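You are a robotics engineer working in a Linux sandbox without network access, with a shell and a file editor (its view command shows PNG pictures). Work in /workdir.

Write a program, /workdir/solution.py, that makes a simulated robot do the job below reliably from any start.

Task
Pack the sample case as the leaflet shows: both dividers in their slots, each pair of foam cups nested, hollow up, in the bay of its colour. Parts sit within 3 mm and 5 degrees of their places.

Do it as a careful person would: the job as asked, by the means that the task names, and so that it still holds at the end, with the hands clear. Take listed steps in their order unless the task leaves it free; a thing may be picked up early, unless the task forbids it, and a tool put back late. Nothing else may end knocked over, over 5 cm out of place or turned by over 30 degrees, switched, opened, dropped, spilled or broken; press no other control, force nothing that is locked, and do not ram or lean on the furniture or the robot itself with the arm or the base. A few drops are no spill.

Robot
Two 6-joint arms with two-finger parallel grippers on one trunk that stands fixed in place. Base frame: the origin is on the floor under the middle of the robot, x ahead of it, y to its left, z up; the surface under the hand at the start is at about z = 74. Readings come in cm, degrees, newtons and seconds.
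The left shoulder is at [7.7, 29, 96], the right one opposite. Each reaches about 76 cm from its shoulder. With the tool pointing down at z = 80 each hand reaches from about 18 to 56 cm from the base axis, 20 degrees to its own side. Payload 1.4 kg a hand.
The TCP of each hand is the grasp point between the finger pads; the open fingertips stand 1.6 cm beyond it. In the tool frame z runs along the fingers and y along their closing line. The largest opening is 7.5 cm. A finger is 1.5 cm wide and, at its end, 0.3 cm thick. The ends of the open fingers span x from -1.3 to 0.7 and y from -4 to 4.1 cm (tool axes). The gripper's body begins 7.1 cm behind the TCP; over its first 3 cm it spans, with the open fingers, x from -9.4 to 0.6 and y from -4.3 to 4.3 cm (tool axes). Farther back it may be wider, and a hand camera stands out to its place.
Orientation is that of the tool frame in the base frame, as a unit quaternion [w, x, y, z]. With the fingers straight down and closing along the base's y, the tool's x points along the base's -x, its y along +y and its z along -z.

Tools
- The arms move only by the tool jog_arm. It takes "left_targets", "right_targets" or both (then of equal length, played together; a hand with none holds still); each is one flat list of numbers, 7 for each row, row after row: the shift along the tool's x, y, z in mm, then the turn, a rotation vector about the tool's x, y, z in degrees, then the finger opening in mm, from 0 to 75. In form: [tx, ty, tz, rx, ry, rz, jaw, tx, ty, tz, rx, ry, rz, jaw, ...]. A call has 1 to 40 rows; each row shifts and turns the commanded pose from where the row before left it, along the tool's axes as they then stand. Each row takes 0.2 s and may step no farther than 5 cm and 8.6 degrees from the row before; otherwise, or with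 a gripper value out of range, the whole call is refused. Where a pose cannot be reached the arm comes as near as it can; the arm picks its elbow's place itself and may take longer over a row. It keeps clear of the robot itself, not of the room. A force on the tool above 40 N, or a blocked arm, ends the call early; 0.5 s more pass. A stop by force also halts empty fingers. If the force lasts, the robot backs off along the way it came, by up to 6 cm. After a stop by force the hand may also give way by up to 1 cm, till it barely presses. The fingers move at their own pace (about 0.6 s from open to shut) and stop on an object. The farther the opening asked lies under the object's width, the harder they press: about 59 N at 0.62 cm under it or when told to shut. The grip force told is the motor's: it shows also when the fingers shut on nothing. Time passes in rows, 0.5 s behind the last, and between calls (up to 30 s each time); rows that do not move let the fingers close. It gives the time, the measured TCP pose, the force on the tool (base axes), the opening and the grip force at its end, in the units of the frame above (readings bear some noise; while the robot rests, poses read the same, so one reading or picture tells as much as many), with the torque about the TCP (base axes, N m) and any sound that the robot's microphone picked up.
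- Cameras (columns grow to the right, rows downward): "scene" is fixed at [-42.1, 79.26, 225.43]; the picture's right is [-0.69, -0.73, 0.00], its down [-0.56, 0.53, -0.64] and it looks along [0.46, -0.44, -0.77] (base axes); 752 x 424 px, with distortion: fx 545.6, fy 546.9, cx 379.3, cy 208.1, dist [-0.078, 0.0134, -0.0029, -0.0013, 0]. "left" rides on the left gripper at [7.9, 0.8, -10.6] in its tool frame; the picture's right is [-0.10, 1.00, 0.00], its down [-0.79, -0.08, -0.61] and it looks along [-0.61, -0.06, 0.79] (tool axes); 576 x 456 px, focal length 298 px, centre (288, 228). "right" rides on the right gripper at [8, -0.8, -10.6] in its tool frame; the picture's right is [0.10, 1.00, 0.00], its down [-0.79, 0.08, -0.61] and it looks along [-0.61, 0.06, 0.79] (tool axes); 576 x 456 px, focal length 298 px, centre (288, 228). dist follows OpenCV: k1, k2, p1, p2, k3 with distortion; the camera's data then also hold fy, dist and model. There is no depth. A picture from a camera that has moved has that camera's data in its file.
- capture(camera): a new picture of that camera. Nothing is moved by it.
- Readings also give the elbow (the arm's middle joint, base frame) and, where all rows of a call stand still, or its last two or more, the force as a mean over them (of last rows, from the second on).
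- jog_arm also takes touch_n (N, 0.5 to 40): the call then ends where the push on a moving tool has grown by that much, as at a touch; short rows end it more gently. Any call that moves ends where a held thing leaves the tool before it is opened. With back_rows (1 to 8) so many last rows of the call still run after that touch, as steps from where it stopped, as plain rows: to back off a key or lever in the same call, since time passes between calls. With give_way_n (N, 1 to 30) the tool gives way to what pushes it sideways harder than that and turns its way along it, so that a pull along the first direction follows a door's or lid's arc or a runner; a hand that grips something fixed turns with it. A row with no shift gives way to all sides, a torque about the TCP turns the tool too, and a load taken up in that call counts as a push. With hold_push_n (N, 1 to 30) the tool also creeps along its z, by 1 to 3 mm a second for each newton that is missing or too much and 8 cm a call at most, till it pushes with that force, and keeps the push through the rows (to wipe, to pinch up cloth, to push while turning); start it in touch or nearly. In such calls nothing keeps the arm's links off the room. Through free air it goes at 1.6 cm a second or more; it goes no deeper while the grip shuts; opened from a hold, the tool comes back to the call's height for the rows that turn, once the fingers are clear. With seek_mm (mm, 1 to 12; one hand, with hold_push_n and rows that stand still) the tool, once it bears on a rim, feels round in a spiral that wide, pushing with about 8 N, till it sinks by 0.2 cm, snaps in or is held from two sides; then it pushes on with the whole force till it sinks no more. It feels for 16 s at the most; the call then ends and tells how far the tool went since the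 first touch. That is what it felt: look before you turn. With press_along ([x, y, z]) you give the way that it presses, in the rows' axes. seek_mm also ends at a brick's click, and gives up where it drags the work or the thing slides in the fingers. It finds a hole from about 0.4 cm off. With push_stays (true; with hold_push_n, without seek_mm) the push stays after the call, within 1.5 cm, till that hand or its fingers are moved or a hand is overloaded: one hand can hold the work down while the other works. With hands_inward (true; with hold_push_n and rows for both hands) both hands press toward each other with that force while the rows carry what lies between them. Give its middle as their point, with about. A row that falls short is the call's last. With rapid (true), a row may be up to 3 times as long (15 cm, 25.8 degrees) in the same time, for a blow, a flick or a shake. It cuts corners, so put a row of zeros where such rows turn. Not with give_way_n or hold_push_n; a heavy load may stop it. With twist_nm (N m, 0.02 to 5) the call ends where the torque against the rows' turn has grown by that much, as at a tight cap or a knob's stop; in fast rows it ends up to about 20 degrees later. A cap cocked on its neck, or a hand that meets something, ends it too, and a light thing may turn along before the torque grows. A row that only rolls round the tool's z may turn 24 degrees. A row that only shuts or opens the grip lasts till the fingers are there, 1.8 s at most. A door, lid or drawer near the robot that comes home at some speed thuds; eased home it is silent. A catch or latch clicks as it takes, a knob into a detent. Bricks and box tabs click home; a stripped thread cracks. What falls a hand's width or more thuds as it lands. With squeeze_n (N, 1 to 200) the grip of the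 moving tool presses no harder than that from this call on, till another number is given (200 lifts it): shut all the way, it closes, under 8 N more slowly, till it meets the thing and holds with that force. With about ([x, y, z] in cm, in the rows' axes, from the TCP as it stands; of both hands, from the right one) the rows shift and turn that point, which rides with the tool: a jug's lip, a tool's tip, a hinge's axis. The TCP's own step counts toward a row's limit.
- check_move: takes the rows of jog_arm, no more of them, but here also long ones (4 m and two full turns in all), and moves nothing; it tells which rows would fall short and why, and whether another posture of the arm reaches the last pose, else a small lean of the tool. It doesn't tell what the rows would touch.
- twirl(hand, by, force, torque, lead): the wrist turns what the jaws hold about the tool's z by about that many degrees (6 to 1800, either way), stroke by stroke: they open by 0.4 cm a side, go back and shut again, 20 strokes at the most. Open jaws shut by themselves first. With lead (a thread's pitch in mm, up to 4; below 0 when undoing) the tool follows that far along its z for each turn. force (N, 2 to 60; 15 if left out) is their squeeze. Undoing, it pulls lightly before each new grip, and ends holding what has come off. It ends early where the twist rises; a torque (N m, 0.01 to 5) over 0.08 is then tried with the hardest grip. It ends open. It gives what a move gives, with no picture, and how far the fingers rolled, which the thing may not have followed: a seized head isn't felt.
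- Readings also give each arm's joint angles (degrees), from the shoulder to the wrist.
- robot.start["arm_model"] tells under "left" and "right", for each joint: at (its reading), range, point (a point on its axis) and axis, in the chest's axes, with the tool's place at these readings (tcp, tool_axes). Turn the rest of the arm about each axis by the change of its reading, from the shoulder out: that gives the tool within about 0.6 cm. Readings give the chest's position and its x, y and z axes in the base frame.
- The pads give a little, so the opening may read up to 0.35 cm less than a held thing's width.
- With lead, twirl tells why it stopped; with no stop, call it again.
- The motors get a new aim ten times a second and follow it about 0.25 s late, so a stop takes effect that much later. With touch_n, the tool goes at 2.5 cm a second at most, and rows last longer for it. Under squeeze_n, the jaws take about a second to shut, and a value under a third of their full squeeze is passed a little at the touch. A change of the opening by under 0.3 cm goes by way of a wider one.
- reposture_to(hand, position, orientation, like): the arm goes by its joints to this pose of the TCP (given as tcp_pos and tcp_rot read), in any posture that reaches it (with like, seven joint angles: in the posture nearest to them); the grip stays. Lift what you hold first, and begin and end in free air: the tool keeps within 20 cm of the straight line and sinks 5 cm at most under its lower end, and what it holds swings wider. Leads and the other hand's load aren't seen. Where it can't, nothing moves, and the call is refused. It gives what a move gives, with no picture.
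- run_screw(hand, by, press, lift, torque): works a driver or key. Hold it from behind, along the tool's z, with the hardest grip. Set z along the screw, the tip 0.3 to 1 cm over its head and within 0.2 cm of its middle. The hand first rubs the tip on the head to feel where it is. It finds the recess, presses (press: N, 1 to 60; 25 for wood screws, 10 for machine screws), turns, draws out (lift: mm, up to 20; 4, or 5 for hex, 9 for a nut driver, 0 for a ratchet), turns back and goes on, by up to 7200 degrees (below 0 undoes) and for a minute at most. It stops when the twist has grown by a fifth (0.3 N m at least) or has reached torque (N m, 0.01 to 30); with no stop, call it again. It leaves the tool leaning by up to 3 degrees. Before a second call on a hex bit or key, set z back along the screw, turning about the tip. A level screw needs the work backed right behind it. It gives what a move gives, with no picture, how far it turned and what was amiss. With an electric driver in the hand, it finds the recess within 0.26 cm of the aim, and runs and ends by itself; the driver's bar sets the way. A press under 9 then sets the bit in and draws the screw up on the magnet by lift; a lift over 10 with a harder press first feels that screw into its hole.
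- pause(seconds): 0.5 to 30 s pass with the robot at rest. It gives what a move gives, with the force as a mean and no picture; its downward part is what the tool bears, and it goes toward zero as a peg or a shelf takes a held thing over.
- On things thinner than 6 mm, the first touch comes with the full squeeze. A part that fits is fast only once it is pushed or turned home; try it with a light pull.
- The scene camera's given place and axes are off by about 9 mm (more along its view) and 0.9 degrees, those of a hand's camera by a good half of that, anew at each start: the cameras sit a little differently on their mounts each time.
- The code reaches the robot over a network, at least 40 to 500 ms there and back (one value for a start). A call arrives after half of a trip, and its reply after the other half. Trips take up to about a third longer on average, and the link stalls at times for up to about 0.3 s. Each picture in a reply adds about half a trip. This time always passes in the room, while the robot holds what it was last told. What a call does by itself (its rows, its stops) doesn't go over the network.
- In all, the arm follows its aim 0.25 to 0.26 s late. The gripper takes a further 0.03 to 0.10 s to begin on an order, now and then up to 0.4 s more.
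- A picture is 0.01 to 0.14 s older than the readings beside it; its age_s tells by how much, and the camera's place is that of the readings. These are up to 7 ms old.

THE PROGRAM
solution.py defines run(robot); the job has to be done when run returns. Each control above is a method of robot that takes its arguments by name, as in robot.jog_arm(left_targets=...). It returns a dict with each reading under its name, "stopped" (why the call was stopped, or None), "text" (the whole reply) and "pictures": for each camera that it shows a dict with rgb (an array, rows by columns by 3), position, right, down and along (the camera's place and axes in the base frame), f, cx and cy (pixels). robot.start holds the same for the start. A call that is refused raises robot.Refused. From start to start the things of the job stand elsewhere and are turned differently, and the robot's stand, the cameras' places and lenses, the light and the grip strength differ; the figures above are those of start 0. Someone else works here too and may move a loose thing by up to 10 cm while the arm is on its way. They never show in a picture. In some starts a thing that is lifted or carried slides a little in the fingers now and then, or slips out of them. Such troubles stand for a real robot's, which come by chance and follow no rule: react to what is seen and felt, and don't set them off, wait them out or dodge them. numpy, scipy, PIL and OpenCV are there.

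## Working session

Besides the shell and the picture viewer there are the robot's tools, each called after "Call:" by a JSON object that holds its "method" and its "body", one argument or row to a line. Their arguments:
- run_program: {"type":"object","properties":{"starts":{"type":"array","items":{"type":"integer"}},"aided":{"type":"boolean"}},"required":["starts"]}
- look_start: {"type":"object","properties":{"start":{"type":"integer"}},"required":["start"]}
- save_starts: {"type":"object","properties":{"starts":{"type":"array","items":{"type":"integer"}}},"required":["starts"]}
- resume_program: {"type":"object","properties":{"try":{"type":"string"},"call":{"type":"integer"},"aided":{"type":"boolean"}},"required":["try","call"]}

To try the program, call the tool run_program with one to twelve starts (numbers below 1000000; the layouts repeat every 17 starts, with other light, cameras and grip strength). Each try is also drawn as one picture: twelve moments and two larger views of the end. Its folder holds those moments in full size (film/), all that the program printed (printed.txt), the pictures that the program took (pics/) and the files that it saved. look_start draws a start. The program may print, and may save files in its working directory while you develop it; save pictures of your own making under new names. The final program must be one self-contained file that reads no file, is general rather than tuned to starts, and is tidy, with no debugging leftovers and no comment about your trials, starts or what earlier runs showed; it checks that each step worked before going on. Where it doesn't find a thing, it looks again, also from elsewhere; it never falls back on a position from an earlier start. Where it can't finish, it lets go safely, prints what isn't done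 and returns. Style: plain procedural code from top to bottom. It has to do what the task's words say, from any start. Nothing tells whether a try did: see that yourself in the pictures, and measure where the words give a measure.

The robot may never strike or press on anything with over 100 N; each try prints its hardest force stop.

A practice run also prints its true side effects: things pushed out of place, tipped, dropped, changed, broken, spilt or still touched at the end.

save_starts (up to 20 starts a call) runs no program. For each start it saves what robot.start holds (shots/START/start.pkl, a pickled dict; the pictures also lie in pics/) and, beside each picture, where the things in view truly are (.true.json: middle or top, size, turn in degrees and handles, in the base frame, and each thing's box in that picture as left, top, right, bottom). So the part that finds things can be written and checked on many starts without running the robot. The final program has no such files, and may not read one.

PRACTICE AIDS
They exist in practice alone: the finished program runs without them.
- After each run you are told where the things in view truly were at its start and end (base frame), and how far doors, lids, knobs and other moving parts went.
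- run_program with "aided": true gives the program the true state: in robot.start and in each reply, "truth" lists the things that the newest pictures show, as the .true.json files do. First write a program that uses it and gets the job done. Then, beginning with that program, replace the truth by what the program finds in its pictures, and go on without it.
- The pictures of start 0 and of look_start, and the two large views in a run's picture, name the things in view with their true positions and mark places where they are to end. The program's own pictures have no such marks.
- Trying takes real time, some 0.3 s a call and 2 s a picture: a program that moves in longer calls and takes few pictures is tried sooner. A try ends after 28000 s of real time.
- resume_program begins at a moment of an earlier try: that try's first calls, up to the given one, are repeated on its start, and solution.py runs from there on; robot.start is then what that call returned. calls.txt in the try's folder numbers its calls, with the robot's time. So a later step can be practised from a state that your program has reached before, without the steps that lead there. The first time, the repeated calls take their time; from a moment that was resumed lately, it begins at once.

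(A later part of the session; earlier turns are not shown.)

```bash
cd /workdir/dev; cat p5_plan.py p6_calib.py
```

```text
# ---------------------------------------------------------------- keeping clear

# Balls (x, y, z, radius) around the gripper's body, the wrist and the camera, in the tool frame.
HAND_BALLS = np.array([[x, y, -7.9, 1.25] for x in np.linspace(-8.7, -0.1, 6) for y in (-3.5, 3.5)]
                      + [[x, y, -9, 2.0] for x in (-8.4, -4.6, -0.9) for y in (-3.3, 0, 3.3)]
                      + [[-4.4, 0, -11.5, 4], [-4.4, 0, -14, 4], [-4.4, 0, -16.6, 4.5],
                         [2, 0, -11.5, 2], [5, 0, -11.5, 2], [8.3, 0, -11.2, 3]])
PLATFORM = (shift(4.3, 0, 7.9), np.array([12, 44, 3.2]))
# The space kept free for the leaflet behind the case and for the room's walls beside the table, from the case.
SURROUNDINGS = [(shift(13.5, 0, -0.8) @ turn(y=24) @ shift(10, 0, 14), np.array([10, 35, 17.5])),
                (shift(0, 88, 0), np.array([90, 20, 90])), (shift(0, -88, 0), np.array([90, 20, 90]))]
CLUTTER_TOP = 5.5


def partner(world, arm):
    return next(each for each in world['arms'] if each is not arm)


def arm_balls(arm, T):
    """Centres and radii of balls that cover the hand's body and the arm's links at the true tool pose T."""
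    _, places, axes = skeleton(arm, posture(arm, inverse(mounting(arm)) @ T))
    shares = np.array([[0, 0.5, 0.5], [0, 1, 0], [0.25, 0.75, 0], [0.5, 0.5, 0], [0.75, 0.25, 0], [1, 0, 0]])
    links = np.concatenate([shares @ places, places[..., 2:, :] + 4.2 * axes[..., 1:, :]], axis=-2)
    links = links @ mounting(arm)[:3, :3].T + mounting(arm)[:3, 3]
    return (np.concatenate([apply(T, HAND_BALLS[:, :3]), links], axis=-2),
            np.r_[HAND_BALLS[:, 3], 5, 5, 5, 5, 5, 6.5, 4.5])


def finger_points(width):
    heights = np.r_[np.arange(TIP, -1.6, -0.15), -2, -2.7, -3.5, -4.1, -4.7, -6]
    return np.vstack([finger_section(z, width, side) for z in heights for side in (-1, 1)])


def distance_to(points, boxes=(), cups=(), floor=0.0):
    """Signed distance from each point to the nearest solid; cups count as filled."""
    distance = points[..., 2] - floor
    for T, half in boxes:
        out = np.abs(apply(inverse(T), points)) - half
        distance = np.minimum(distance, length(np.maximum(out, 0)) + np.minimum(out.max(-1), 0))
    for T in cups:
        local = apply(inverse(T), points)
        distance = np.minimum(distance, np.maximum(length(local - CUP_BALL * UP) - CUP_BALL, local[..., 2] - CUP_TOP))
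    return distance


def clearance(world, arm, T, width, touched=(), floor=0.0, load=None):
    """Least gap between the arm at each pose T and all that stands around. The fingers may meet the things `touched`;
    `load` are points in the tool frame that go along."""
    balls, radii = arm_balls(arm, T)
    fine = apply(T, finger_points(width) if load is None else np.vstack([finger_points(width), load]))
    fixed = [(world['platform'] @ PLATFORM[0], PLATFORM[1])] + [(world['home'] @ S, half) for S, half in SURROUNDINGS]
    boxes, cups = solids(world, [arm['thing'], *touched])
    gap = distance_to(fine, boxes + fixed, cups, floor).min(-1)
    boxes, cups = solids(world, [arm['thing']])
    gap = np.minimum(gap, (distance_to(balls, boxes + fixed, cups, floor) - radii).min(-1))
    # The robot itself shuns its platform by the readings, not by the true pose.
    read = reading_for(arm, T)
    gap = np.minimum(gap, distance_to(apply(read, finger_points(width)[::5]), [PLATFORM], floor=-50).min(-1) + 0.3)
    as_read = distance_to(apply(read, HAND_BALLS[:, :3]), [PLATFORM], floor=-50) - HAND_BALLS[:, 3]
    return np.minimum(gap, as_read.min(-1))


def all_balls(arm, T):
    """Like arm_balls, with small balls on the fingers and on what they hold."""
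    balls, radii = arm_balls(arm, T)
    points = finger_points(arm['width'])[::13]
    if arm['thing'] is not None:
        points = np.vstack([points, apply(arm['thing']['pose'], SKIN[arm['thing']['kind']][::2])])
    return np.concatenate([balls, apply(T, points)], axis=-2), np.r_[radii, np.ones(len(points))]


def partner_gap(world, arm, T, other_at=None):
    other = partner(world, arm)
    (near, radii), (far, far_radii) = all_balls(arm, T), all_balls(other, true_tool(other) if other_at is None else other_at)
    return (length(near[..., None, :] - far) - radii[:, None] - far_radii).min((-1, -2)) - 2.5


def airborne_gap(world, arm, T):
    """Clearance of the arm with its load when it has to stay above everything on the table."""
    thing = arm['thing']
    load = None if thing is None else apply(thing['pose'], SKIN[thing['kind']])
    gap = clearance(world, arm, T, max(arm['width'], 1), floor=CLUTTER_TOP, load=load)
    return np.minimum(gap, partner_gap(world, arm, T)) - world['doubt']


def effort(arm, reads):
    return length((posture(arm, reads) - posture(arm, arm['read'])) * [1, 1, 1, 0.6, 0.6, 0.4])


def level_ways(arm, goal):
    """Rows of joint angles that carry the held thing straight to the goal without tipping it, turning either way."""
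    hold = arm['thing']['pose']
    start, end = true_tool(arm, np.array([arm['read'], goal])) @ hold
    step = offset(end, start)
    ways = []
    for extra in (0, -360):
        steps = np.linspace(0, 1, 25)[:, None] * (step + np.r_[0, 0, 0, extra * unit(step[3:])])
        reads = reading_for(arm, nudged(start, steps) @ inverse(hold))
        if joint_room(arm, reads).min() > 1 and np.abs(np.diff(posture(arm, reads), axis=0)).max() < 30:
            ways.append(posture(arm, reads))
    return ways


def routes(world, arm, goal):
    """One row of poses after another that takes the arm through free air to the pose `goal` as read."""
    ends = posture(arm, np.array([arm['read'], goal]))
    needed = min(0.6, airborne_gap(world, arm, true_tool(arm, np.array([arm['read'], goal]))).min() - 0.1)
    random = np.random.default_rng(0)
    ways = ([] if arm['thing'] is None else level_ways(arm, goal)) + [ends]
    for size in np.linspace(0.15, 1, 120):
        bend = size * (random.normal(size=6) * [10, 12, 15, 15, 15, 10] - [0, 20, 0, 0, 0, 0])
        inner = np.linspace(*ends, 7)[[1, 5]] + bend
        ways.append(np.vstack([ends[0], np.clip(inner, arm['limits'][:, 0] + 3, arm['limits'][:, 1] - 3), ends[1]]))
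    for way in ways:
        path = sweep(arm, way)
        if airborne_gap(world, arm, true_tool(arm, path)).min() >= needed:
            yield path


def travel(world, arm, choices, jaw=None):
    """Go through free air to the first of the true tool poses that there is a way to. Tells whether there was one."""
    goals = reading_for(arm, np.reshape(choices, (-1, 4, 4)))
    for goal in goals[joint_room(arm, goals) > 0.5][:5]:
        for path in itertools.islice(routes(world, arm, goal), 3):
            if robot_agrees(arm, path):
                stopped = jog(arm, path, jaw, rest=1)
                distance, angle = apart(goal, arm['read'])
                if stopped or distance > 1.5 or angle > 4:
                    raise Trouble(f"the {arm['hand']} arm did not get where it was sent ({stopped or 'it fell short'})")
                return True
    return False


def best_first(world, arm, poses, penalty=0.0, room=5.0):
    """Those of the poses in free air that the arm can take, the cheapest first."""
    reads = reading_for(arm, poses)
    cost = penalty + effort(arm, reads) / 100
    order = np.argsort(np.where(joint_room(arm, reads) > room, cost, np.inf))[:(joint_room(arm, reads) > room).sum()]
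    for k in range(0, len(order), 60):
        some = poses[order[k:k + 60]]
        free = airborne_gap(world, arm, some) > 0.7
        if free.any():
            return some[free]
    return poses[:0]


def viewpoints(arm, target, distance, slant, yaw, twist=0.0):
    """Tool poses that show the target in the free upper part of the picture, slanting from above toward yaw."""
    ray = arm['seat'][:3, :3] @ unit([0, -0.4, 1])
    aimed = tool_at(*target, yaw, slant - np.degrees(np.arctan2(-ray[0], ray[2])))
    back = np.multiply.outer(distance, ray) + arm['seat'][:3, 3]
    return aimed @ turn(*np.multiply.outer(ray, twist)) @ pose(np.eye(3), -back)


def park(world, arm):
    """Fold the arm out to its own side, clear of the other one's work."""
    if arm.get('parked') is not arm['read']:
        x, y, z, pitch = grid([20, 24], [34, 38, 42, 46], [20, 23], [5, 15])
        poses = tool_at(x, arm['side'] * y, z, arm['side'] * 2 * (y - 34), pitch)
        if not travel(world, arm, best_first(world, arm, poses, -y)):
            raise Trouble(f"the {arm['hand']} arm cannot get out of the way")
        arm['parked'] = arm['read']


def take_over(world, arm):
    park(world, partner(world, arm))


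# ---------------------------------------------------------------- learning the arms' flaws from the case

def convincing(fit, count=120):
    return fit['share'] > 0.6 and fit['count'] > count


def sighting(arm, view, fit):
    """What one picture of the case says: the reading, the case as the camera saw it, and the weight of that."""
    spread = np.linalg.inv(fit['information'] + 1e-6 * np.eye(6)) + np.linalg.inv(loose(0.06, 0.12) ** 2)
    return dict(arm=arm, view=view, read=view['read'], seen=inverse(view['pose']) @ fit['pose'],
                weight=np.linalg.cholesky(np.linalg.inv(spread)).T, discs=disc_tones(view, fit['pose']))


def calibrate(world, sightings):
    """Fit both arms' flaws and the case's place to the sightings. Gives the worst misfit, in standard deviations."""
    def adopt(values):
        world['case']['pose'] = shift(*values[:2]) @ turn(z=values[2])
        misfits = []
        for arm, flaws in zip(world['arms'], values[3:].reshape(2, -1)):
            arm['flaws'] = FLAW_USUAL + FLAW_SPREAD * flaws
            own = [s for s in sightings if s['arm'] is arm]
            if own:
                read, seen, weight = [np.array([s[key] for s in own]) for key in ('read', 'seen', 'weight')]
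                miss = offset(true_tool(arm, read) @ camera_seat(arm) @ seen, world['case']['pose'])
                misfits.append(np.einsum('nij,nj->ni', weight, miss).ravel())
            if arm['tips'] is not None:
                misfits.append((apply(camera_seat(arm), arm['tips']) - TIP * UP) / 0.03)
        return np.concatenate(misfits)

    case = world['case']['pose']
    start = np.r_[case[:2, 3], heading(case), *[(arm['flaws'] - FLAW_USUAL) / FLAW_SPREAD for arm in world['arms']]]
    best = least_squares(lambda values: np.r_[adopt(values), values[3:]], start, max_nfev=5).x
    return np.abs(adopt(best)).max()


def measure_tips(arm, sightings):
    """Note where, counted from the camera, the pictures show the middle between the open fingertips."""
    views = [dict(s['view'], pose=camera_seat(arm)) for s in sightings if s['arm'] is arm]
    fit = fit_edges(np.eye(4), views, lambda T, view, reach: [(moved_edges(T, FINGER_EDGES), -GREY, None)],
                    (14, 10, 7, 5, 3, 2, 2), hinged(np.eye(4), shift(z=1), 0.5, 0.1))
    log('tips', arm['hand'], offset(fit['pose'], np.eye(4)), fit['count'], fit['share'])
    arm['tips'] = apply(inverse(camera_seat(arm)) @ fit['pose'], TIP * UP) if convincing(fit) else None


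def first_sighting(world, arm):
    """Look for the case from one high viewpoint after another."""
    for x, y in itertools.product((44, 56, 34), (0, 18, -18)):
        distance, slant, yaw = grid([36, 40, 44], [25, 32, 39, 46], np.arange(-60, 61, 10))
        target = [x, y, 0] if world['case']['pose'] is None else world['case']['pose'][:3, 3] + [x - 44, y, 0]
        choices = best_first(world, arm, viewpoints(arm, target, distance, slant, yaw), (distance + slant) / 30)
        if not travel(world, arm, choices, jaw=10 * WIDE):
            continue
        view = look(world, arm)
        fit = search_case(world, view, 4)
        if convincing(fit, 250):
            if world['case']['pose'] is None:
                world['home'] = world['case']['pose'] = levelled(fit['pose'])
            return sighting(arm, view, fit)
    raise Trouble('the case is not to be seen')


def further_sighting(world, arm, sightings):
    """See the case from the posture that differs most from those so far."""
    distance, slant, yaw, twist = grid([24, 29, 34], [5, 18, 31, 44], np.arange(-180, 180, 15), [-40, -20, 0, 20, 40])
    poses = viewpoints(arm, world['case']['pose'][:3, 3], distance, slant, yaw, twist)
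    earlier = posture(arm, np.array([s['read'] for s in sightings if s['arm'] is arm]))
    novelty = length((posture(arm, poses)[:, None] - earlier) * [2, 1.5, 1, 1, 1, 0.5]).min(1)
    if not travel(world, arm, best_first(world, arm, poses, -np.minimum(novelty, 45 * len(earlier)), room=10)):
        return []
    view = look(world, arm)
    fit = fit_case(world, view, world['case']['pose'], (10, 7, 5, 3, 2, 2), loose(1.5, 3))
    if not convincing(fit, 200):
        fit = search_case(world, view, 3)
    return [sighting(arm, view, fit)] if convincing(fit, 200) else []


def learn_arms(world):
    """Calibrate both arms on the case and on their own fingers; begin anew if the pictures disagree, as when the case is moved meanwhile."""
    for attempt in range(3):
        sightings = []
        for arm, count in zip(world['arms'] * 2, (6, 7, 1)):
            take_over(world, arm)
            for _ in range(count):
                known = sum(s['arm'] is arm for s in sightings)
                world['doubt'] = 2.5 if known < 3 else 1.0
                sightings += further_sighting(world, arm, sightings) if known else [first_sighting(world, arm)]
                misfit = calibrate(world, sightings)
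                if attempt == 0 and misfit < 5:
                    world['home'] = world['case']['pose']
                log('calib', arm['hand'], len(sightings), misfit, world['case']['pose'][:2, 3], heading(world['case']['pose']))
        for arm in world['arms']:
            measure_tips(arm, sightings)
        if calibrate(world, sightings) < 5 and len(sightings) >= 11 and all(arm['tips'] is not None for arm in world['arms']):
            left, right = [apply(mounting(arm), arm['base']) - arm['base'] for arm in world['arms']]
            world.update(doubt=0.0, platform=shift(*(left + right) / 2) @ turn(z=right[0] - left[0]))
            for arm in world['arms']:
                arm['discs'] = np.nanmedian([s['discs'] for s in sightings if s['arm'] is arm], axis=0)
            return
    raise Trouble('the pictures of the case do not agree with each other')


def make_world(robot):
    return dict(arms=[make_arm(robot, hand) for hand in HANDS], case=dict(pose=None), things=[], home=shift(38),
                platform=np.eye(4), doubt=2.5)
```

```bash
cd /workdir/dev; cat p7_find.py p8_grip.py
```

```text
# ---------------------------------------------------------------- finding cups and dividers

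# For each divider: the colour mix that rises toward it, its tint, and its heading in the case.
DIVIDERS = {'blue': dict(key=np.array([-0.7, -0.3, 1.0]), tint=[-0.5, -0.9], yaw=90),
            'yellow': dict(key=np.array([0.5, 0.5, -1.0]), tint=[0.25, 0.9], yaw=0)}


def bowl_points(x, y):
    return stack(x, y, np.interp(np.hypot(x, y), *CUP_INSIDE.T))


def through_mouth(points, eye):
    """Which points inside a cup can be seen from the eye, both in the cup's frame."""
    rise = eye[..., 2:] - points[..., 2:]
    crossing = points + (eye - points) * (CUP_TOP - points[..., 2:]) / np.where(np.abs(rise) < 1e-6, 1e-6, rise)
    return (length(crossing[..., :2]) < CUP_RADIUS - 0.2) & (eye[..., 2] > CUP_TOP)


def cup_tone(view, T, boxes=(), cups=()):
    """The usual tone of the inside of a cup at T, or None where too little of it shows."""
    points = bowl_points(*np.vstack([ring(r, 0, 24) for r in (2, 3, 4)])[:, :2].T)
    points = apply(T, points[through_mouth(points, apply(inverse(T), view['pose'][:3, 3]))])
    points = points[in_sight(view, points, boxes, cups)] if len(points) else points
    return np.median(tone(sample(view['image'], project(view, points))), axis=0) if len(points) > 8 else None


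def cup_edges(T, view):
    """A cup's outline along its rim and along its wall, the borders of its stripe, and the soft edge of its near rim."""
    eye = apply(inverse(T), view['pose'][:3, 3])
    uv = project(view, apply(T, CUP_HULL))
    hull = CUP_HULL[cv2.convexHull(uv.astype(np.float32), returnPoints=False)[:, 0]]
    ahead = np.roll(hull, -1, 0) - hull
    long = length(ahead) > 0.9
    points = np.vstack([hull, hull[long] + ahead[long] / 2])
    outline = np.c_[points, unit(np.vstack([np.cross(UP, hull), ahead[long]])), 2.3 * UP - points]
    on_rim = points[:, 2] > CUP_TOP - 0.01
    stripe = []
    for side in (-1, 1):
        line = bowl_points(np.arange(-4.65, 4.7, 0.3), side * STRIPE)
        rows = np.c_[line, unit(np.gradient(line, axis=0)), np.tile([0, side, 0], (len(line), 1))]
        stripe.append(rows[through_mouth(line, eye)])
    near = CUP_RIM[length(CUP_RIM[:, None, :3] - points[on_rim]).min(1, initial=9) > 0.3]
    return [moved_edges(T, edges) for edges in (outline[on_rim], outline[~on_rim], np.vstack(stripe), near)]


def fit_cup(world, views, T, weight, cup=None, reaches=NARROW):
    """Fit a cup. One that is nested shows no wall of its own, so that its near rim has to stand in."""
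    boxes, known = solids(world, [cup])
    cups = [other for other in known if length(other[:3, 3] - T[:3, 3]) > 5]
    nested = cup is not None and any(length(other[:3, 3] - T[:3, 3]) < 2.5 for other in known)

    def outline(T, view, reach):
        rim, wall, stripe, near = [visible(view, edges, boxes, cups) for edges in cup_edges(T, view)]
        inside = cup_tone(view, T, boxes, cups)
        parts = [(rim, None, inside), (stripe, None, inside)]
        if reach < (5 if nested else 3):
            parts.append((near, None, inside))
        if reach < 10 and not nested:
            parts.append((wall, None, None))
        return parts
    fit = fit_edges(T, views, outline, reaches, weight)
    fit['tone'] = cup_tone(views[0], fit['pose'], boxes, cups)
    fit['stripe'] = stripe_contrast(views[0], fit['pose'])
    return fit


def stripe_contrast(view, T):
    """How well the picture shows a stripe where a cup at T would have it."""
    x = np.arange(-4.2, 4.3, 0.6)
    lines = [bowl_points(x, y) for y in (0, -1, 1)]
    eye = apply(inverse(T), view['pose'][None, :3, 3])
    uv = [project(view, apply(T, line)) for line in lines]
    seen = through_mouth(lines[0], eye) & (sample(view['free'], uv[0]) > 0.9)
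    middle, left, right = [tone(sample(view['image'], each)) for each in uv]
    contrast = np.minimum(length(middle - left), length(middle - right)) - 0.7 * length(left - right)
    return (np.clip(contrast, 0, 0.3) * seen).sum(-1) / (seen.sum(-1) + 2)


def good_cup(fit, count=45, share=0.7):
    return fit['share'] > share and fit['count'] > count and fit['stripe'] > 0.025 and fit['tone'] is not None


def cup_near(world, view, T, cup=None):
    """The best fit of a cup whose rim appears about where that of a level cup at T would."""
    tilt, toward, yaw = grid([0, 14, 28], np.radians(np.arange(0, 360, 45)), np.arange(0, 180, 4))
    rim = shift(z=CUP_TOP - 0.4)
    poses = T @ rim @ turn(tilt * np.cos(toward), tilt * np.sin(toward)) @ turn(z=yaw) @ inverse(rim)
    contrast = stripe_contrast(view, poses)
    fits = []
    while len(fits) < 5 and contrast.max() > 0.015 and not any(good_cup(f) and f['share'] > 0.85 for f in fits):
        k = np.argmax(contrast * ((tilt == 0) | bool(fits)))
        fits.append(fit_cup(world, [view], poses[k], loose([2, 2, 0.7], [12, 12, 10]), cup))
        contrast[(tilt == tilt[k]) & ((toward == toward[k]) | (tilt == 0))] = 0
    return max(fits, key=lambda fit: fit['share'] * good_cup(fit), default=None)


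def cups_in(world, view):
    """Fits of all the cups that stand in the picture."""
    found = []
    for score, T in search(view, [CUP_RIM], [0], 10):
        if score > 14 and all(length(T[:2, 3] - fit['pose'][:2, 3]) > 6 for fit in found):
            fit = cup_near(world, view, T)
            if fit and good_cup(fit) and -1.5 < fit['pose'][2, 3] < 5:
                found.append(fit)
    return found


def divider_edges(T, view):
    """The edges of a divider's outline and of its upper face, each marked toward the inside."""
    eye = apply(inverse(T), view['pose'][:3, 3])
    upper = np.argmax(np.abs(T[2, :3]))
    pixels = 2 * PLATE[[1, 2, 1]] * np.abs(eye) / (eye @ eye) * view['f']
    facing = (np.abs(eye) > PLATE) & ((pixels > 7) | [True, upper == 1, True])
    edges = []
    for axis, a, b in itertools.permutations(range(3)):
        for sa, sb in itertools.product((-1, 1), repeat=2):
            front, beside = facing[a] and sa * eye[a] > 0, facing[b] and sb * eye[b] > 0
            if front and (not beside or a == upper and pixels[a] > 4):
                start = PLATE * (sa * np.eye(3)[a] + sb * np.eye(3)[b] - np.eye(3)[axis])
                step = (0.5, 0.1, 0.25)[axis]
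                edges.append(edge(start, start + 2 * PLATE * np.eye(3)[axis], -sb * np.eye(3)[b], step))
    return moved_edges(T, np.vstack(edges))


def fit_divider(world, views, T, weight, divider, reaches=(10, 7, 5, 3, 2, 2)):
    boxes, cups = solids(world, [divider])

    def outline(T, view, reach):
        key = DIVIDERS[divider['name']]['key'] if reach > 2 else None
        return [(visible(view, divider_edges(T, view), boxes, cups), key, None)]
    return fit_edges(T, views, outline, reaches, weight)


def good_divider(fit, count=50):
    return fit['share'] > 0.7 and fit['count'] > count


def divider_colour(view, divider):
    """How strongly each pixel has the divider's colour."""
    along = unit(DIVIDERS[divider['name']]['tint'])
    tint = tone(view['image'])[..., 1:] - view['discs'][3, 1:]
    return np.clip(tint @ along - 2 * np.abs(tint @ [along[1], -along[0]]) - 0.22, 0, 0.2).astype(np.float32)


def divider_in(world, view, divider):
    """The best fit of the divider, standing or lying with both its ends in the picture, or None."""
    colour = divider_colour(view, divider)
    fits = []
    for middle in (shift(z=PLATE[2]), shift(z=PLATE[1]) @ turn(x=90)):
        top = np.abs(middle[:3, :3] @ PLATE) * [[1, 1, 2], [-1, 1, 2], [-1, -1, 2], [1, -1, 2], [1, 1, 2]]
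        outline = np.vstack([edge(a, b, UP) for a, b in zip(top, top[1:])])
        for score, T in search(dict(view, image=np.dstack([300 * colour] * 3)), [outline], np.arange(0, 180, 3), 3):
            if score < 10 or apply(inverse(world['home']), T[:3, 3])[0] > CASE_OUT + 2:
                continue
            T = T @ middle
            fit = fit_divider(world, [view], T, hinged(T, T, [1.5, 0.7, 0.3], [0.3, 0.5, 3]), divider)
            face = apply(fit['pose'], stack(*grid(np.linspace(-10.7, 10.7, 12), [0], [0.5, 2])))
            seen = in_sight(view, face, *solids(world, [divider]))
            coloured = seen & (sample(colour, project(view, face)) > 0)
            if good_divider(fit) and coloured[:2].any() and coloured[-2:].any() and coloured.sum() > 0.6 * seen.sum():
                fits.append(fit)
    return max(fits, key=lambda fit: fit['count'] * fit['share'], default=None)


def measure_platform(world, views):
    """Find the dark front face of the robot's platform, under whose edge things may stand."""
    half = PLATFORM[1]
    edges = np.vstack([edge([half[0], -30, z], [half[0], 30, z], -np.sign(z) * UP, 0.4) for z in (half[2], -half[2])])
    expected = world['platform'] @ PLATFORM[0]
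    fits = [fit_edges(shift(x) @ expected, [view], lambda T, view, _: [(visible(view, moved_edges(T, edges)), -GREY, None)],
                      (8, 5, 3, 2), loose([1, 0.01, 0.15], [0.2, 0.01, 1]))
            for view in views for x in np.arange(-2, 2.1, 0.5)]
    shifts, support = np.array([[fit['pose'][0, 3] - expected[0, 3], fit['count'] * fit['share']] for fit in fits]).T
    votes = support * (np.abs(shifts[:, None] - shifts) < 0.35)
    best = votes[votes.sum(1).argmax()]
    if best.sum() > 80:
        world['platform'] = shift(np.average(shifts, weights=best)) @ world['platform']


# ---------------------------------------------------------------- choosing grips

LEAN = 33.0
# How far the fingers open to take a thing and the least gap to other things that goes with it, from roomy to tight.
OPENINGS = {'cup': ((2.0, 0.25), (0.85, -0.03), (0.85, -0.2)),
            'divider': ((1.5, 0.25), (1.1, 0.2), (1.1, 0.0), (0.9, -0.2), (0.9, -0.4))}
LOOSE, SHUT, SECOND_WALL = 0.85, 0.5, 0.3
HEADROOM = {'cup': 0.9, 'divider': 4.0}


def cup_grips(depth, thicker):
    """Tool poses in a cup's frame that pinch its rim to the given depth, twice (as taken and as held), and their costs."""
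    azimuth, flip, twist = grid(np.arange(0, 360, 3), [0, 180], [0, 10, 20])
    wall = turn(z=azimuth) @ shift(0, 4.97, 3.62) @ turn(x=180 - LEAN) @ shift(y=-thicker / 2) @ turn(z=flip)
    grips = wall @ shift(z=depth - twist / 105) @ turn(y=-twist) @ shift(-0.08, 0, -TIP)
    return grips, grips, twist / (100 * depth ** 2)


def divider_grips():
    """Tool poses in a standing divider's frame, the poses once it hangs free between the pads, and their costs."""
    along, flip, pitch, lean, way = grid([-6, -4.5, -3, -1.5, 1.5, 3, 4.5, 6], [0, 180], [-20, -10, 0, 10, 20],
                                         [0, 8, 14, 17, 20, 23, 26], [-1, 1])
    top = shift(along, 0, PLATE[2] - np.interp(lean, [0, 20], [1.0, 0.45]))
    hand = turn(z=flip) @ turn(y=180 - pitch) @ shift(0.3, 0, -0.8)
    holds = top @ hand
    end_unseen = inverse(holds)[:, 0, 3] > 0
    return top @ turn(x=way * lean) @ hand, holds, np.abs(np.abs(along) - 3) / 12 + np.abs(pitch) / 40 + lean / 3 + end_unseen


def eased(thing, T, tools):
    """Where the tools go once they have shut on the thing at T. One that leans against a divider rights itself, and
    tips the divider toward it as far as the clips allow, so that nothing jams."""
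    if thing['kind'] == 'cup':
        return tools
    local = inverse(T) @ tools @ shift(z=0.8)
    lean = np.degrees(np.arctan(local[..., 2, 1] / local[..., 1, 1]))
    tipped = np.clip(lean, -8, 8)
    return T @ nudged(local, stack(0, -tipped / 16, 0, -np.clip(lean - tipped, -10, 10), 0, 0)) @ shift(z=-0.8)


def backed(T, height=CLUTTER_TOP + 1.2):
    """The tool drawn back along its fingers until their tips stand at the given height."""
    tip = T[..., 2, 3] + TIP * T[..., 2, 2]
    return T @ shift(z=-np.maximum(height - tip, 2) / np.maximum(-T[..., 2, 2], 0.4))


def way_up(world, thing, T):
    """Three shifts that take a thing from T up into free air, out from the platform's edge if it stands near that."""
    skin = apply(T, SKIN[thing['kind']])
    first, margin = (0.4, 1.2) if thing['kind'] == 'cup' else (1.7, 4.5)
    away = max(0, apply(world['platform'] @ PLATFORM[0], PLATFORM[1])[0] + margin - skin[:, 0].min())
    rise = max(CLUTTER_TOP + HEADROOM[thing['kind']] - skin[:, 2].min(), 2 * first)
    return shift([0, away, away], 0, [first, 1.4 * first, rise])


def release_tools(thing, goal, holds):
    """Tool poses for letting go at the goal. A cup for the floor is tipped a little, which keeps the fingers off the
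    bay's walls. One that goes into another stays high enough for the outer finger to clear the lower one's rim."""
    if thing['kind'] == 'divider':
        return shift(z=0.05) @ place_of(goal) @ holds
    tips = apply(holds, finger_section(TIP, 0, 1)[[0, 2]])
    if goal['layer']:
        depth = (stack(CUP_RADIUS - length(tips[..., :2]), CUP_TOP - tips[..., 2]) @ [0.545, 0.839]).max(-1)
        return shift(z=np.clip((depth + 0.2) / 0.839 - NESTED, 0.15, 0.7)) @ place_of(goal) @ holds
    outward = unit(tips.mean(-2) * [1, 1, 0])
    return shift(z=0.18) @ place_of(goal) @ shift(z=1) @ turn(2 * outward[..., 1], -2 * outward[..., 0]) @ shift(z=-1) @ holds


def nested_with(world, thing, T):
    """The other cups that stand under or over the thing at T: their walls have about the same centre."""
    centre = apply(T, CUP_BALL * UP)
    return [t for t in world['things'] if t['kind'] == thing['kind'] == 'cup' and t is not thing and t['pose'] is not None
            and length(apply(place_of(t), CUP_BALL * UP) - centre) < 3.5]


def rating(world, arm, thing, T, tools, width, enough):
    """Cost of taking or leaving the thing at T with each of the tool poses: infinite without reach or room there, on
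    the way that the open fingers take, and on the way with the thing."""
    touched = [thing] + nested_with(world, thing, T)
    empty = np.stack([tools, tools @ shift(z=-1), backed(tools)], axis=1)
    laden = np.concatenate([[np.eye(4)], way_up(world, thing, T)]) @ eased(thing, T, tools)[:, None]
    room = joint_room(arm, reading_for(arm, np.concatenate([empty, laden], axis=1))).min(1)
    gap = np.full(len(tools), -1.0)
    some = room > (3 if enough > -0.1 else 1.5)
    if some.any():
        gap[some] = clearance(world, arm, tools[some], width, touched)
        some &= gap > enough
    if some.any():
        gap[some] = np.minimum(clearance(world, arm, empty[some], width, touched).min(1),
                               clearance(world, arm, laden[some], SHUT, touched).min(1))
    cost = np.maximum(0, 1 - room / 18) ** 2 * 3 + np.maximum(0, 1 - gap / (0.4 + 3 * max(enough, 0))) * 2
    return np.where(gap > enough, cost, np.inf)


def goal_rating(world, arm, thing, goal, holds, width, enough):
    return rating(world, arm, thing, place_of(goal), release_tools(thing, goal, holds), width, enough)


def held_rating(world, arm, goal, enough):
    return goal_rating(world, arm, arm['thing'], goal, inverse(arm['thing']['pose'])[None], arm['loose'], enough)[0]


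def best_move(world, thing, goals, opening, pair=False):
    """The cheapest way to take a thing, or a nested pair by both its walls, to one of the goals; or None.
    Grips that have failed before cost extra, and so do those close to the rim of a cup that is to stay."""
    start, (width, enough), thicker = place_of(thing), opening, SECOND_WALL * pair
    staying = [] if pair else nested_with(world, thing, start)
    depth = 1.0 if pair else 0.38 if staying else 0.48 if any(goal['layer'] for goal in goals) else 0.62
    grips, holds, base = cup_grips(depth, thicker) if thing['kind'] == 'cup' else divider_grips()
    for failed in thing['failed']:
        distance, angle = apart(grips, failed)
        base = base + 2 * ((distance < 2) & (angle < 30))
    for cup in staying:
        above = apply(inverse(place_of(cup)) @ start @ grips, finger_section(TIP, 0, 1))[..., 2].min(-1) - CUP_TOP
        base = base + 6 * np.clip(0.4 - above, 0, 1)
    best = dict(cost=np.inf, thing=thing, width=width + thicker, loose=LOOSE + thicker)
    for arm in world['arms']:
        taking = base + rating(world, arm, thing, start, start @ grips, best['width'], enough)
        some = np.flatnonzero(np.isfinite(taking))
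        for goal in goals if len(some) else ():
            cost = taking[some] + goal_rating(world, arm, thing, goal, holds[some], best['loose'], 0.0)
            if cost.min() < best['cost']:
                k = some[cost.argmin()]
                best.update(cost=cost.min(), arm=arm, grip=grips[k], hold=holds[k])
    return best if np.isfinite(best['cost']) else None


def over_case(world, T):
    return np.abs(apply(inverse(world['case']['pose']), T[:3, 3])[:2]).max() < CASE_OUT


def twin(world, thing):
    """The other thing of the same colour, if there is one."""
    return next((t for t in world['things'] if t['name'] == thing['name'] and t is not thing), None)


def covered(world, thing):
    T = place_of(thing)
    return any(not is_held(cup) and place_of(cup)[2, 3] > T[2, 3] for cup in nested_with(world, thing, T))


def places_of(world, thing, follow=0.7):
    """Where the thing belongs in the case; either end may point either way. A cup whose twin is packed belongs in
    that, and follows it by a share of its miss."""
    other = twin(world, thing)
    layer = int(other is not None and bool(other['packed']))
    if thing['kind'] == 'divider':
        place = shift(z=FLOOR + PLATE[2]) @ turn(z=DIVIDERS[thing['name']]['yaw'])
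    else:
        middle = BAYS[thing['bay'], :2]
        if layer:
            middle = middle + follow * (apply(other['pose'], 2.5 * UP)[:2] - middle)
        place = shift(*middle, FLOOR + NESTED * layer) @ turn(z=90)
    return [dict(pose=place @ turn(z=yaw), carrier=world['case'], layer=layer) for yaw in (0, 180)]


def nearest_place(world, thing):
    return min(places_of(world, thing, 0), key=lambda goal: apart(place_of(thing), place_of(goal))[1])


def free_spots(world, thing):
    """Goals on the board where a cup can wait, the roomiest ones close to where it is."""
    spots = apply(world['home'], stack(*grid(np.arange(-14, 7, 2), np.arange(-38, 39, 2)), 0))
    boxes, cups = solids(world, [thing])
    room = distance_to(spots + 3.5 * UP, boxes + [(world['platform'] @ shift(z=-3) @ PLATFORM[0], PLATFORM[1])], cups, -20)
    inside = np.abs(apply(inverse(world['case']['pose']), spots)[:, :2]).max(1) < CASE_OUT
    clips = np.abs(apply(inverse(world['home']), spots)[:, 1]) < 15
    cost = length((spots - place_of(thing)[:3, 3])[:, :2]) / 10 - np.minimum(room, 9)
    cost[inside | clips | (room < 6) | (thing['kind'] != 'cup')] = np.inf
    goals = []
    for _ in range(3):
        if np.isfinite(cost).any():
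            spot = spots[cost.argmin()]
            goals += [dict(pose=shift(*spot[:2]) @ turn(z=yaw), carrier=None, layer=0) for yaw in range(0, 360, 45)]
            cost[length(spots - spot) < 12] = np.inf
    return goals
```

```bash
cd /workdir/dev; cat p9_track.py
```

```text
# ---------------------------------------------------------------- keeping track of things

AIMED_AT, ACCEPTED = 0.19, 0.3


def make_things():
    """A thing's pose is None while it is missing. `packed` is None until it has been inspected where it now is."""
    things = [dict(kind='divider', name=name) for name in DIVIDERS]
    things += [dict(kind='cup', name=name, bay=bay) for bay, name in enumerate(BAY_NAMES) for _ in (0, 1)]
    return [dict(thing, pose=None, carrier=None, last=None, packed=None, failed=[], retries=0) for thing in things]


def called(thing):
    return f"{thing['name']} {thing['kind']}"


def lose(thing):
    thing.update(last=place_of(thing)[:3, 3], pose=None, carrier=None, packed=None)


def mistrust(world, thing):
    """Have a thing looked for again before it is next touched."""
    if thing['carrier'] is world['case']:
        thing['packed'] = None
    else:
        lose(thing)


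def bay_of(view, fit):
    """The bay whose colour disc is most like the cup that was fitted."""
    return np.argmin(length((fit['tone'] + [0.12, 0, 0] - view['discs']) * [0.6, 1, 1]))


def merit(fit):
    return fit['good'] * fit['share'] * fit['count']


def fit_thing(world, views, T, weight, thing, reaches=NARROW):
    if thing['kind'] == 'cup':
        fit = fit_cup(world, views, T, weight, thing, reaches)
        return dict(fit, good=good_cup(fit, 35, 0.58 if is_held(thing) else 0.7))
    fit = fit_divider(world, views, T, weight, thing, reaches)
    return dict(fit, good=good_divider(fit, 12))


def sight_case(world, view):
    """The case's pose as this picture shows it, or None if it is not about where it was."""
    fits = []
    for x, y, wide in ((0, 0, ()), (0, 0, (20, 14, 10)), (0.4, 0, ()), (-0.4, 0, ()), (0, 0.4, ()), (0, -0.4, ())):
        T = levelled(world['case']['pose']) @ shift(x, y)
        fits.append(fit_case(world, view, T, wide + (7, 5, 3, 2, 2), loose([0.3, 0.3, 0.2], [0.4, 0.4, 0.7])))
        if fits[-1]['least'] > 0.72:
            break
    fit = max(fits, key=lambda fit: fit['count'] * (1.1 if fit is fits[0] else 1))
    log('   case', offset(fit['pose'], world['case']['pose']), fit['count'], fit['share'], fit['least'], len(fits))
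    return fit['pose'] if fit['share'] > 0.6 and fit['least'] > 0.45 else None


def at_rest(world, view, fit, cup):
    """A cup's pose from its fit; one that is nearly level is taken to stand on its foot."""
    T = fit['pose']
    if tilt_of(T) < 7:
        T = levelled(T @ shift(z=CUP_TOP), T[2, 3])
        T = fit_cup(world, [view], T, loose([0.5, 0.5, 0.3], [0.1, 0.1, 5]), cup, (4, 3, 2))['pose']
    return T


def notice(world, view):
    """Note the cups and the missing dividers that the picture shows."""
    for fit in cups_in(world, view):
        pair = [t for t in world['things'] if t.get('bay') == bay_of(view, fit)]
        distances = [5 if t['pose'] is None else length(place_of(t)[:3, 3] - fit['pose'][:3, 3]) for t in pair]
        for distance, k in sorted(zip(distances, range(2))):
            cup = pair[k]
            if cup['carrier'] is None:
                put(cup, at_rest(world, view, fit, cup))
                log('   noticed', cup['name'], distance, cup['pose'][:3, 3], tilt_of(cup['pose']))
            if cup['carrier'] is None or distance < 4:
                break
    for divider in world['things'][:2]:
        fit = divider_in(world, view, divider) if divider['pose'] is None else None
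        if fit:
            put(divider, fit['pose'])
            log('   noticed', divider['name'], fit['pose'][:3, 3], heading(fit['pose']), tilt_of(fit['pose']))


def look_at(world, target, slants=(0, 10, 20, 30, 40), distances=(30, 34), toward=None):
    """A picture of the target, taken by a free hand and, if given, looking about toward that heading; or None."""
    distance, slant, yaw, twist = grid(distances, slants, np.arange(-180, 180, 15), [0, 20, -20])
    askew = wrap(yaw, 90) / 80 if toward is None else wrap(yaw - toward) / 40
    penalty = np.abs(slant - slants[0]) / 25 + np.abs(distance - distances[0]) / 20 + np.abs(askew)
    for arm in world['arms'] if target[1] > 0 else world['arms'][::-1]:
        poses = viewpoints(arm, target, distance, slant, yaw, twist)
        if arm['thing'] is None and (joint_room(arm, reading_for(arm, poses)) > 5).any():
            take_over(world, arm)
            if travel(world, arm, best_first(world, arm, poses, penalty), jaw=0):
                return look(world, arm)
    return None


def survey(world, wanted, enough=all):
    """Look over the table until enough of the wanted things are found, first near where one was last."""
    spots = [(-16, 0), (-8, 24), (-11, 41), (8, 39), (-8, -24), (-11, -41), (8, -39), (8, 21), (8, -21), (0, 0)]
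    spots = apply(world['home'], [(x, y, 2) for x, y in spots])
    for near in [thing['last'] for thing in wanted if thing['last'] is not None][:1]:
        spots = np.vstack([[near[0], near[1], 2], spots[np.argsort(length(spots - near))]])
    views = []
    for slants, spot in itertools.product(((0, 10, 20, 30, 40), (40, 30, 20)), spots):
        if enough(thing['pose'] is not None for thing in wanted):
            break
        view = look_at(world, spot, slants, (34, 30))
        if view is not None:
            notice(world, view)
            views.append(view)
    return views


def find_case(world):
    """Look at the case from above, and search for it if it has been moved. Gives the picture."""
    for x, y in ((0, 0), (0, 12), (0, -12), (-10, 0)):
        view = look_at(world, world['case']['pose'][:3, 3] + [x, y, 2], (15, 25, 35), (34, 30, 38))
        if view is not None:
            case = sight_case(world, view)
            if case is None:
                fit = search_case(world, view, 0)
                case = fit['pose'] if convincing(fit) else None
            if case is not None:
                world['case']['pose'] = case
                return view
    raise Trouble('the case is not to be seen')


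def measure(world, view, thing):
    """The pose of a thing that the picture shows near where it was thought to be, or None."""
    before = place_of(thing)
    fits = [fit_thing(world, [view], before, loose(0.4, 3), thing)]
    if thing['kind'] == 'cup':
        if fits[0]['good'] * fits[0]['share'] < 0.8:
            fits += [fit_thing(world, [view], fit['pose'], loose(0.4, 3), thing) for fit in cups_in(world, view)
                     if length(fit['pose'][:3, 3] - before[:3, 3]) < 5.5]
        fits = [fit for fit in fits if fit['good'] and bay_of(view, fit) == thing['bay']]
    fit = max(fits, key=merit, default=None)
    log('   measured', called(thing), [(f['count'], round(f['share'], 2)) for f in fits])
    return fit['pose'] if fit and fit['good'] else None


def sort_stack(world, cup):
    """A cup in the case shows by its height whether its twin stands under it, and by its wall's centre, where."""
    other, (x, y, z) = twin(world, cup), apply(cup['pose'], CUP_BALL * UP)
    under = any(t is other for t in nested_with(world, cup, place_of(cup))) and not is_held(other)
    if z > FLOOR + CUP_BALL + NESTED / 2 and (under or other['pose'] is None):
        yaw = heading(inverse(world['case']['pose']) @ place_of(other if under else cup))
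        other.update(carrier=world['case'], pose=shift(x, y, FLOOR) @ turn(z=yaw))
    elif under:
        lose(other)


def inspect(world, view, thing, limit=None):
    """Measure a thing in the case and note whether it sits within `limit` of its place; by default that is tight at
    first and wider with each retry. Tells whether the thing was seen."""
    limit = min(AIMED_AT + 0.02 * thing['retries'], ACCEPTED - 0.02) if limit is None else limit
    T = measure(world, view, thing)
    if T is None:
        log('INSPECT unseen', called(thing))
        return False
    put(thing, T, world['case'])
    if thing['kind'] == 'cup':
        sort_stack(world, thing)
    place = nearest_place(world, thing)
    goal = place_of(place)
    if thing['kind'] == 'divider':
        marks, extra = [[-9, 0, 2], [9, 0, 2]], 0.05
    elif place['layer']:
        marks, extra = np.outer([0, 1.8, CUP_BALL], UP), np.array([0.06, 0, 0])
    else:
        marks, extra = np.outer([2.5], UP), 0
    misses = apply(T, marks) - apply(goal, marks)
    misses = np.maximum(length(misses[:, :2]) - extra, np.abs(misses[:, 2]) - 0.1)
    thing['packed'] = bool(misses.max() < limit and apart(T, goal)[1] < 2.4 + 8 * limit)
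    if thing['packed'] and thing['kind'] == 'divider':
        thing['pose'] = place['pose']
    log('INSPECT', called(thing), place['layer'], thing['packed'], misses, offset(T, goal))
    return True


def inspect_closely(world, thing, limit=None):
    """Inspect a thing in the case from the side, from one viewpoint after another until it is seen."""
    middle = place_of(thing)[:3, 3]
    first = heading(place_of(thing)) + 70 if thing['kind'] == 'divider' else -90 * np.sign(middle[1])
    for toward in first + np.array([0, 120, 240]):
        slants, distances = ((20, 30, 40), (21, 24, 28)) if thing['kind'] == 'cup' else ((35, 45, 25), (28, 32))
        view = look_at(world, middle + 2 * UP, slants, distances, toward)
        case = None if view is None else sight_case(world, view)
        if case is not None:
            world['case']['pose'] = case
            if inspect(world, view, thing, limit):
                return
    lose(thing)


def review(world):
    """Find the case anew, check what is packed and not covered, and note what else has got into the picture."""
    view = find_case(world)
    exposed = [thing for thing in world['things'] if thing['packed'] and not covered(world, thing)]
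    doubtful = [thing for thing in exposed if not (inspect(world, view, thing, ACCEPTED) and thing['packed'])]
    for thing in doubtful:
        inspect_closely(world, thing, ACCEPTED)
    if not all(thing['packed'] for thing in world['things']):
        notice(world, view)
```

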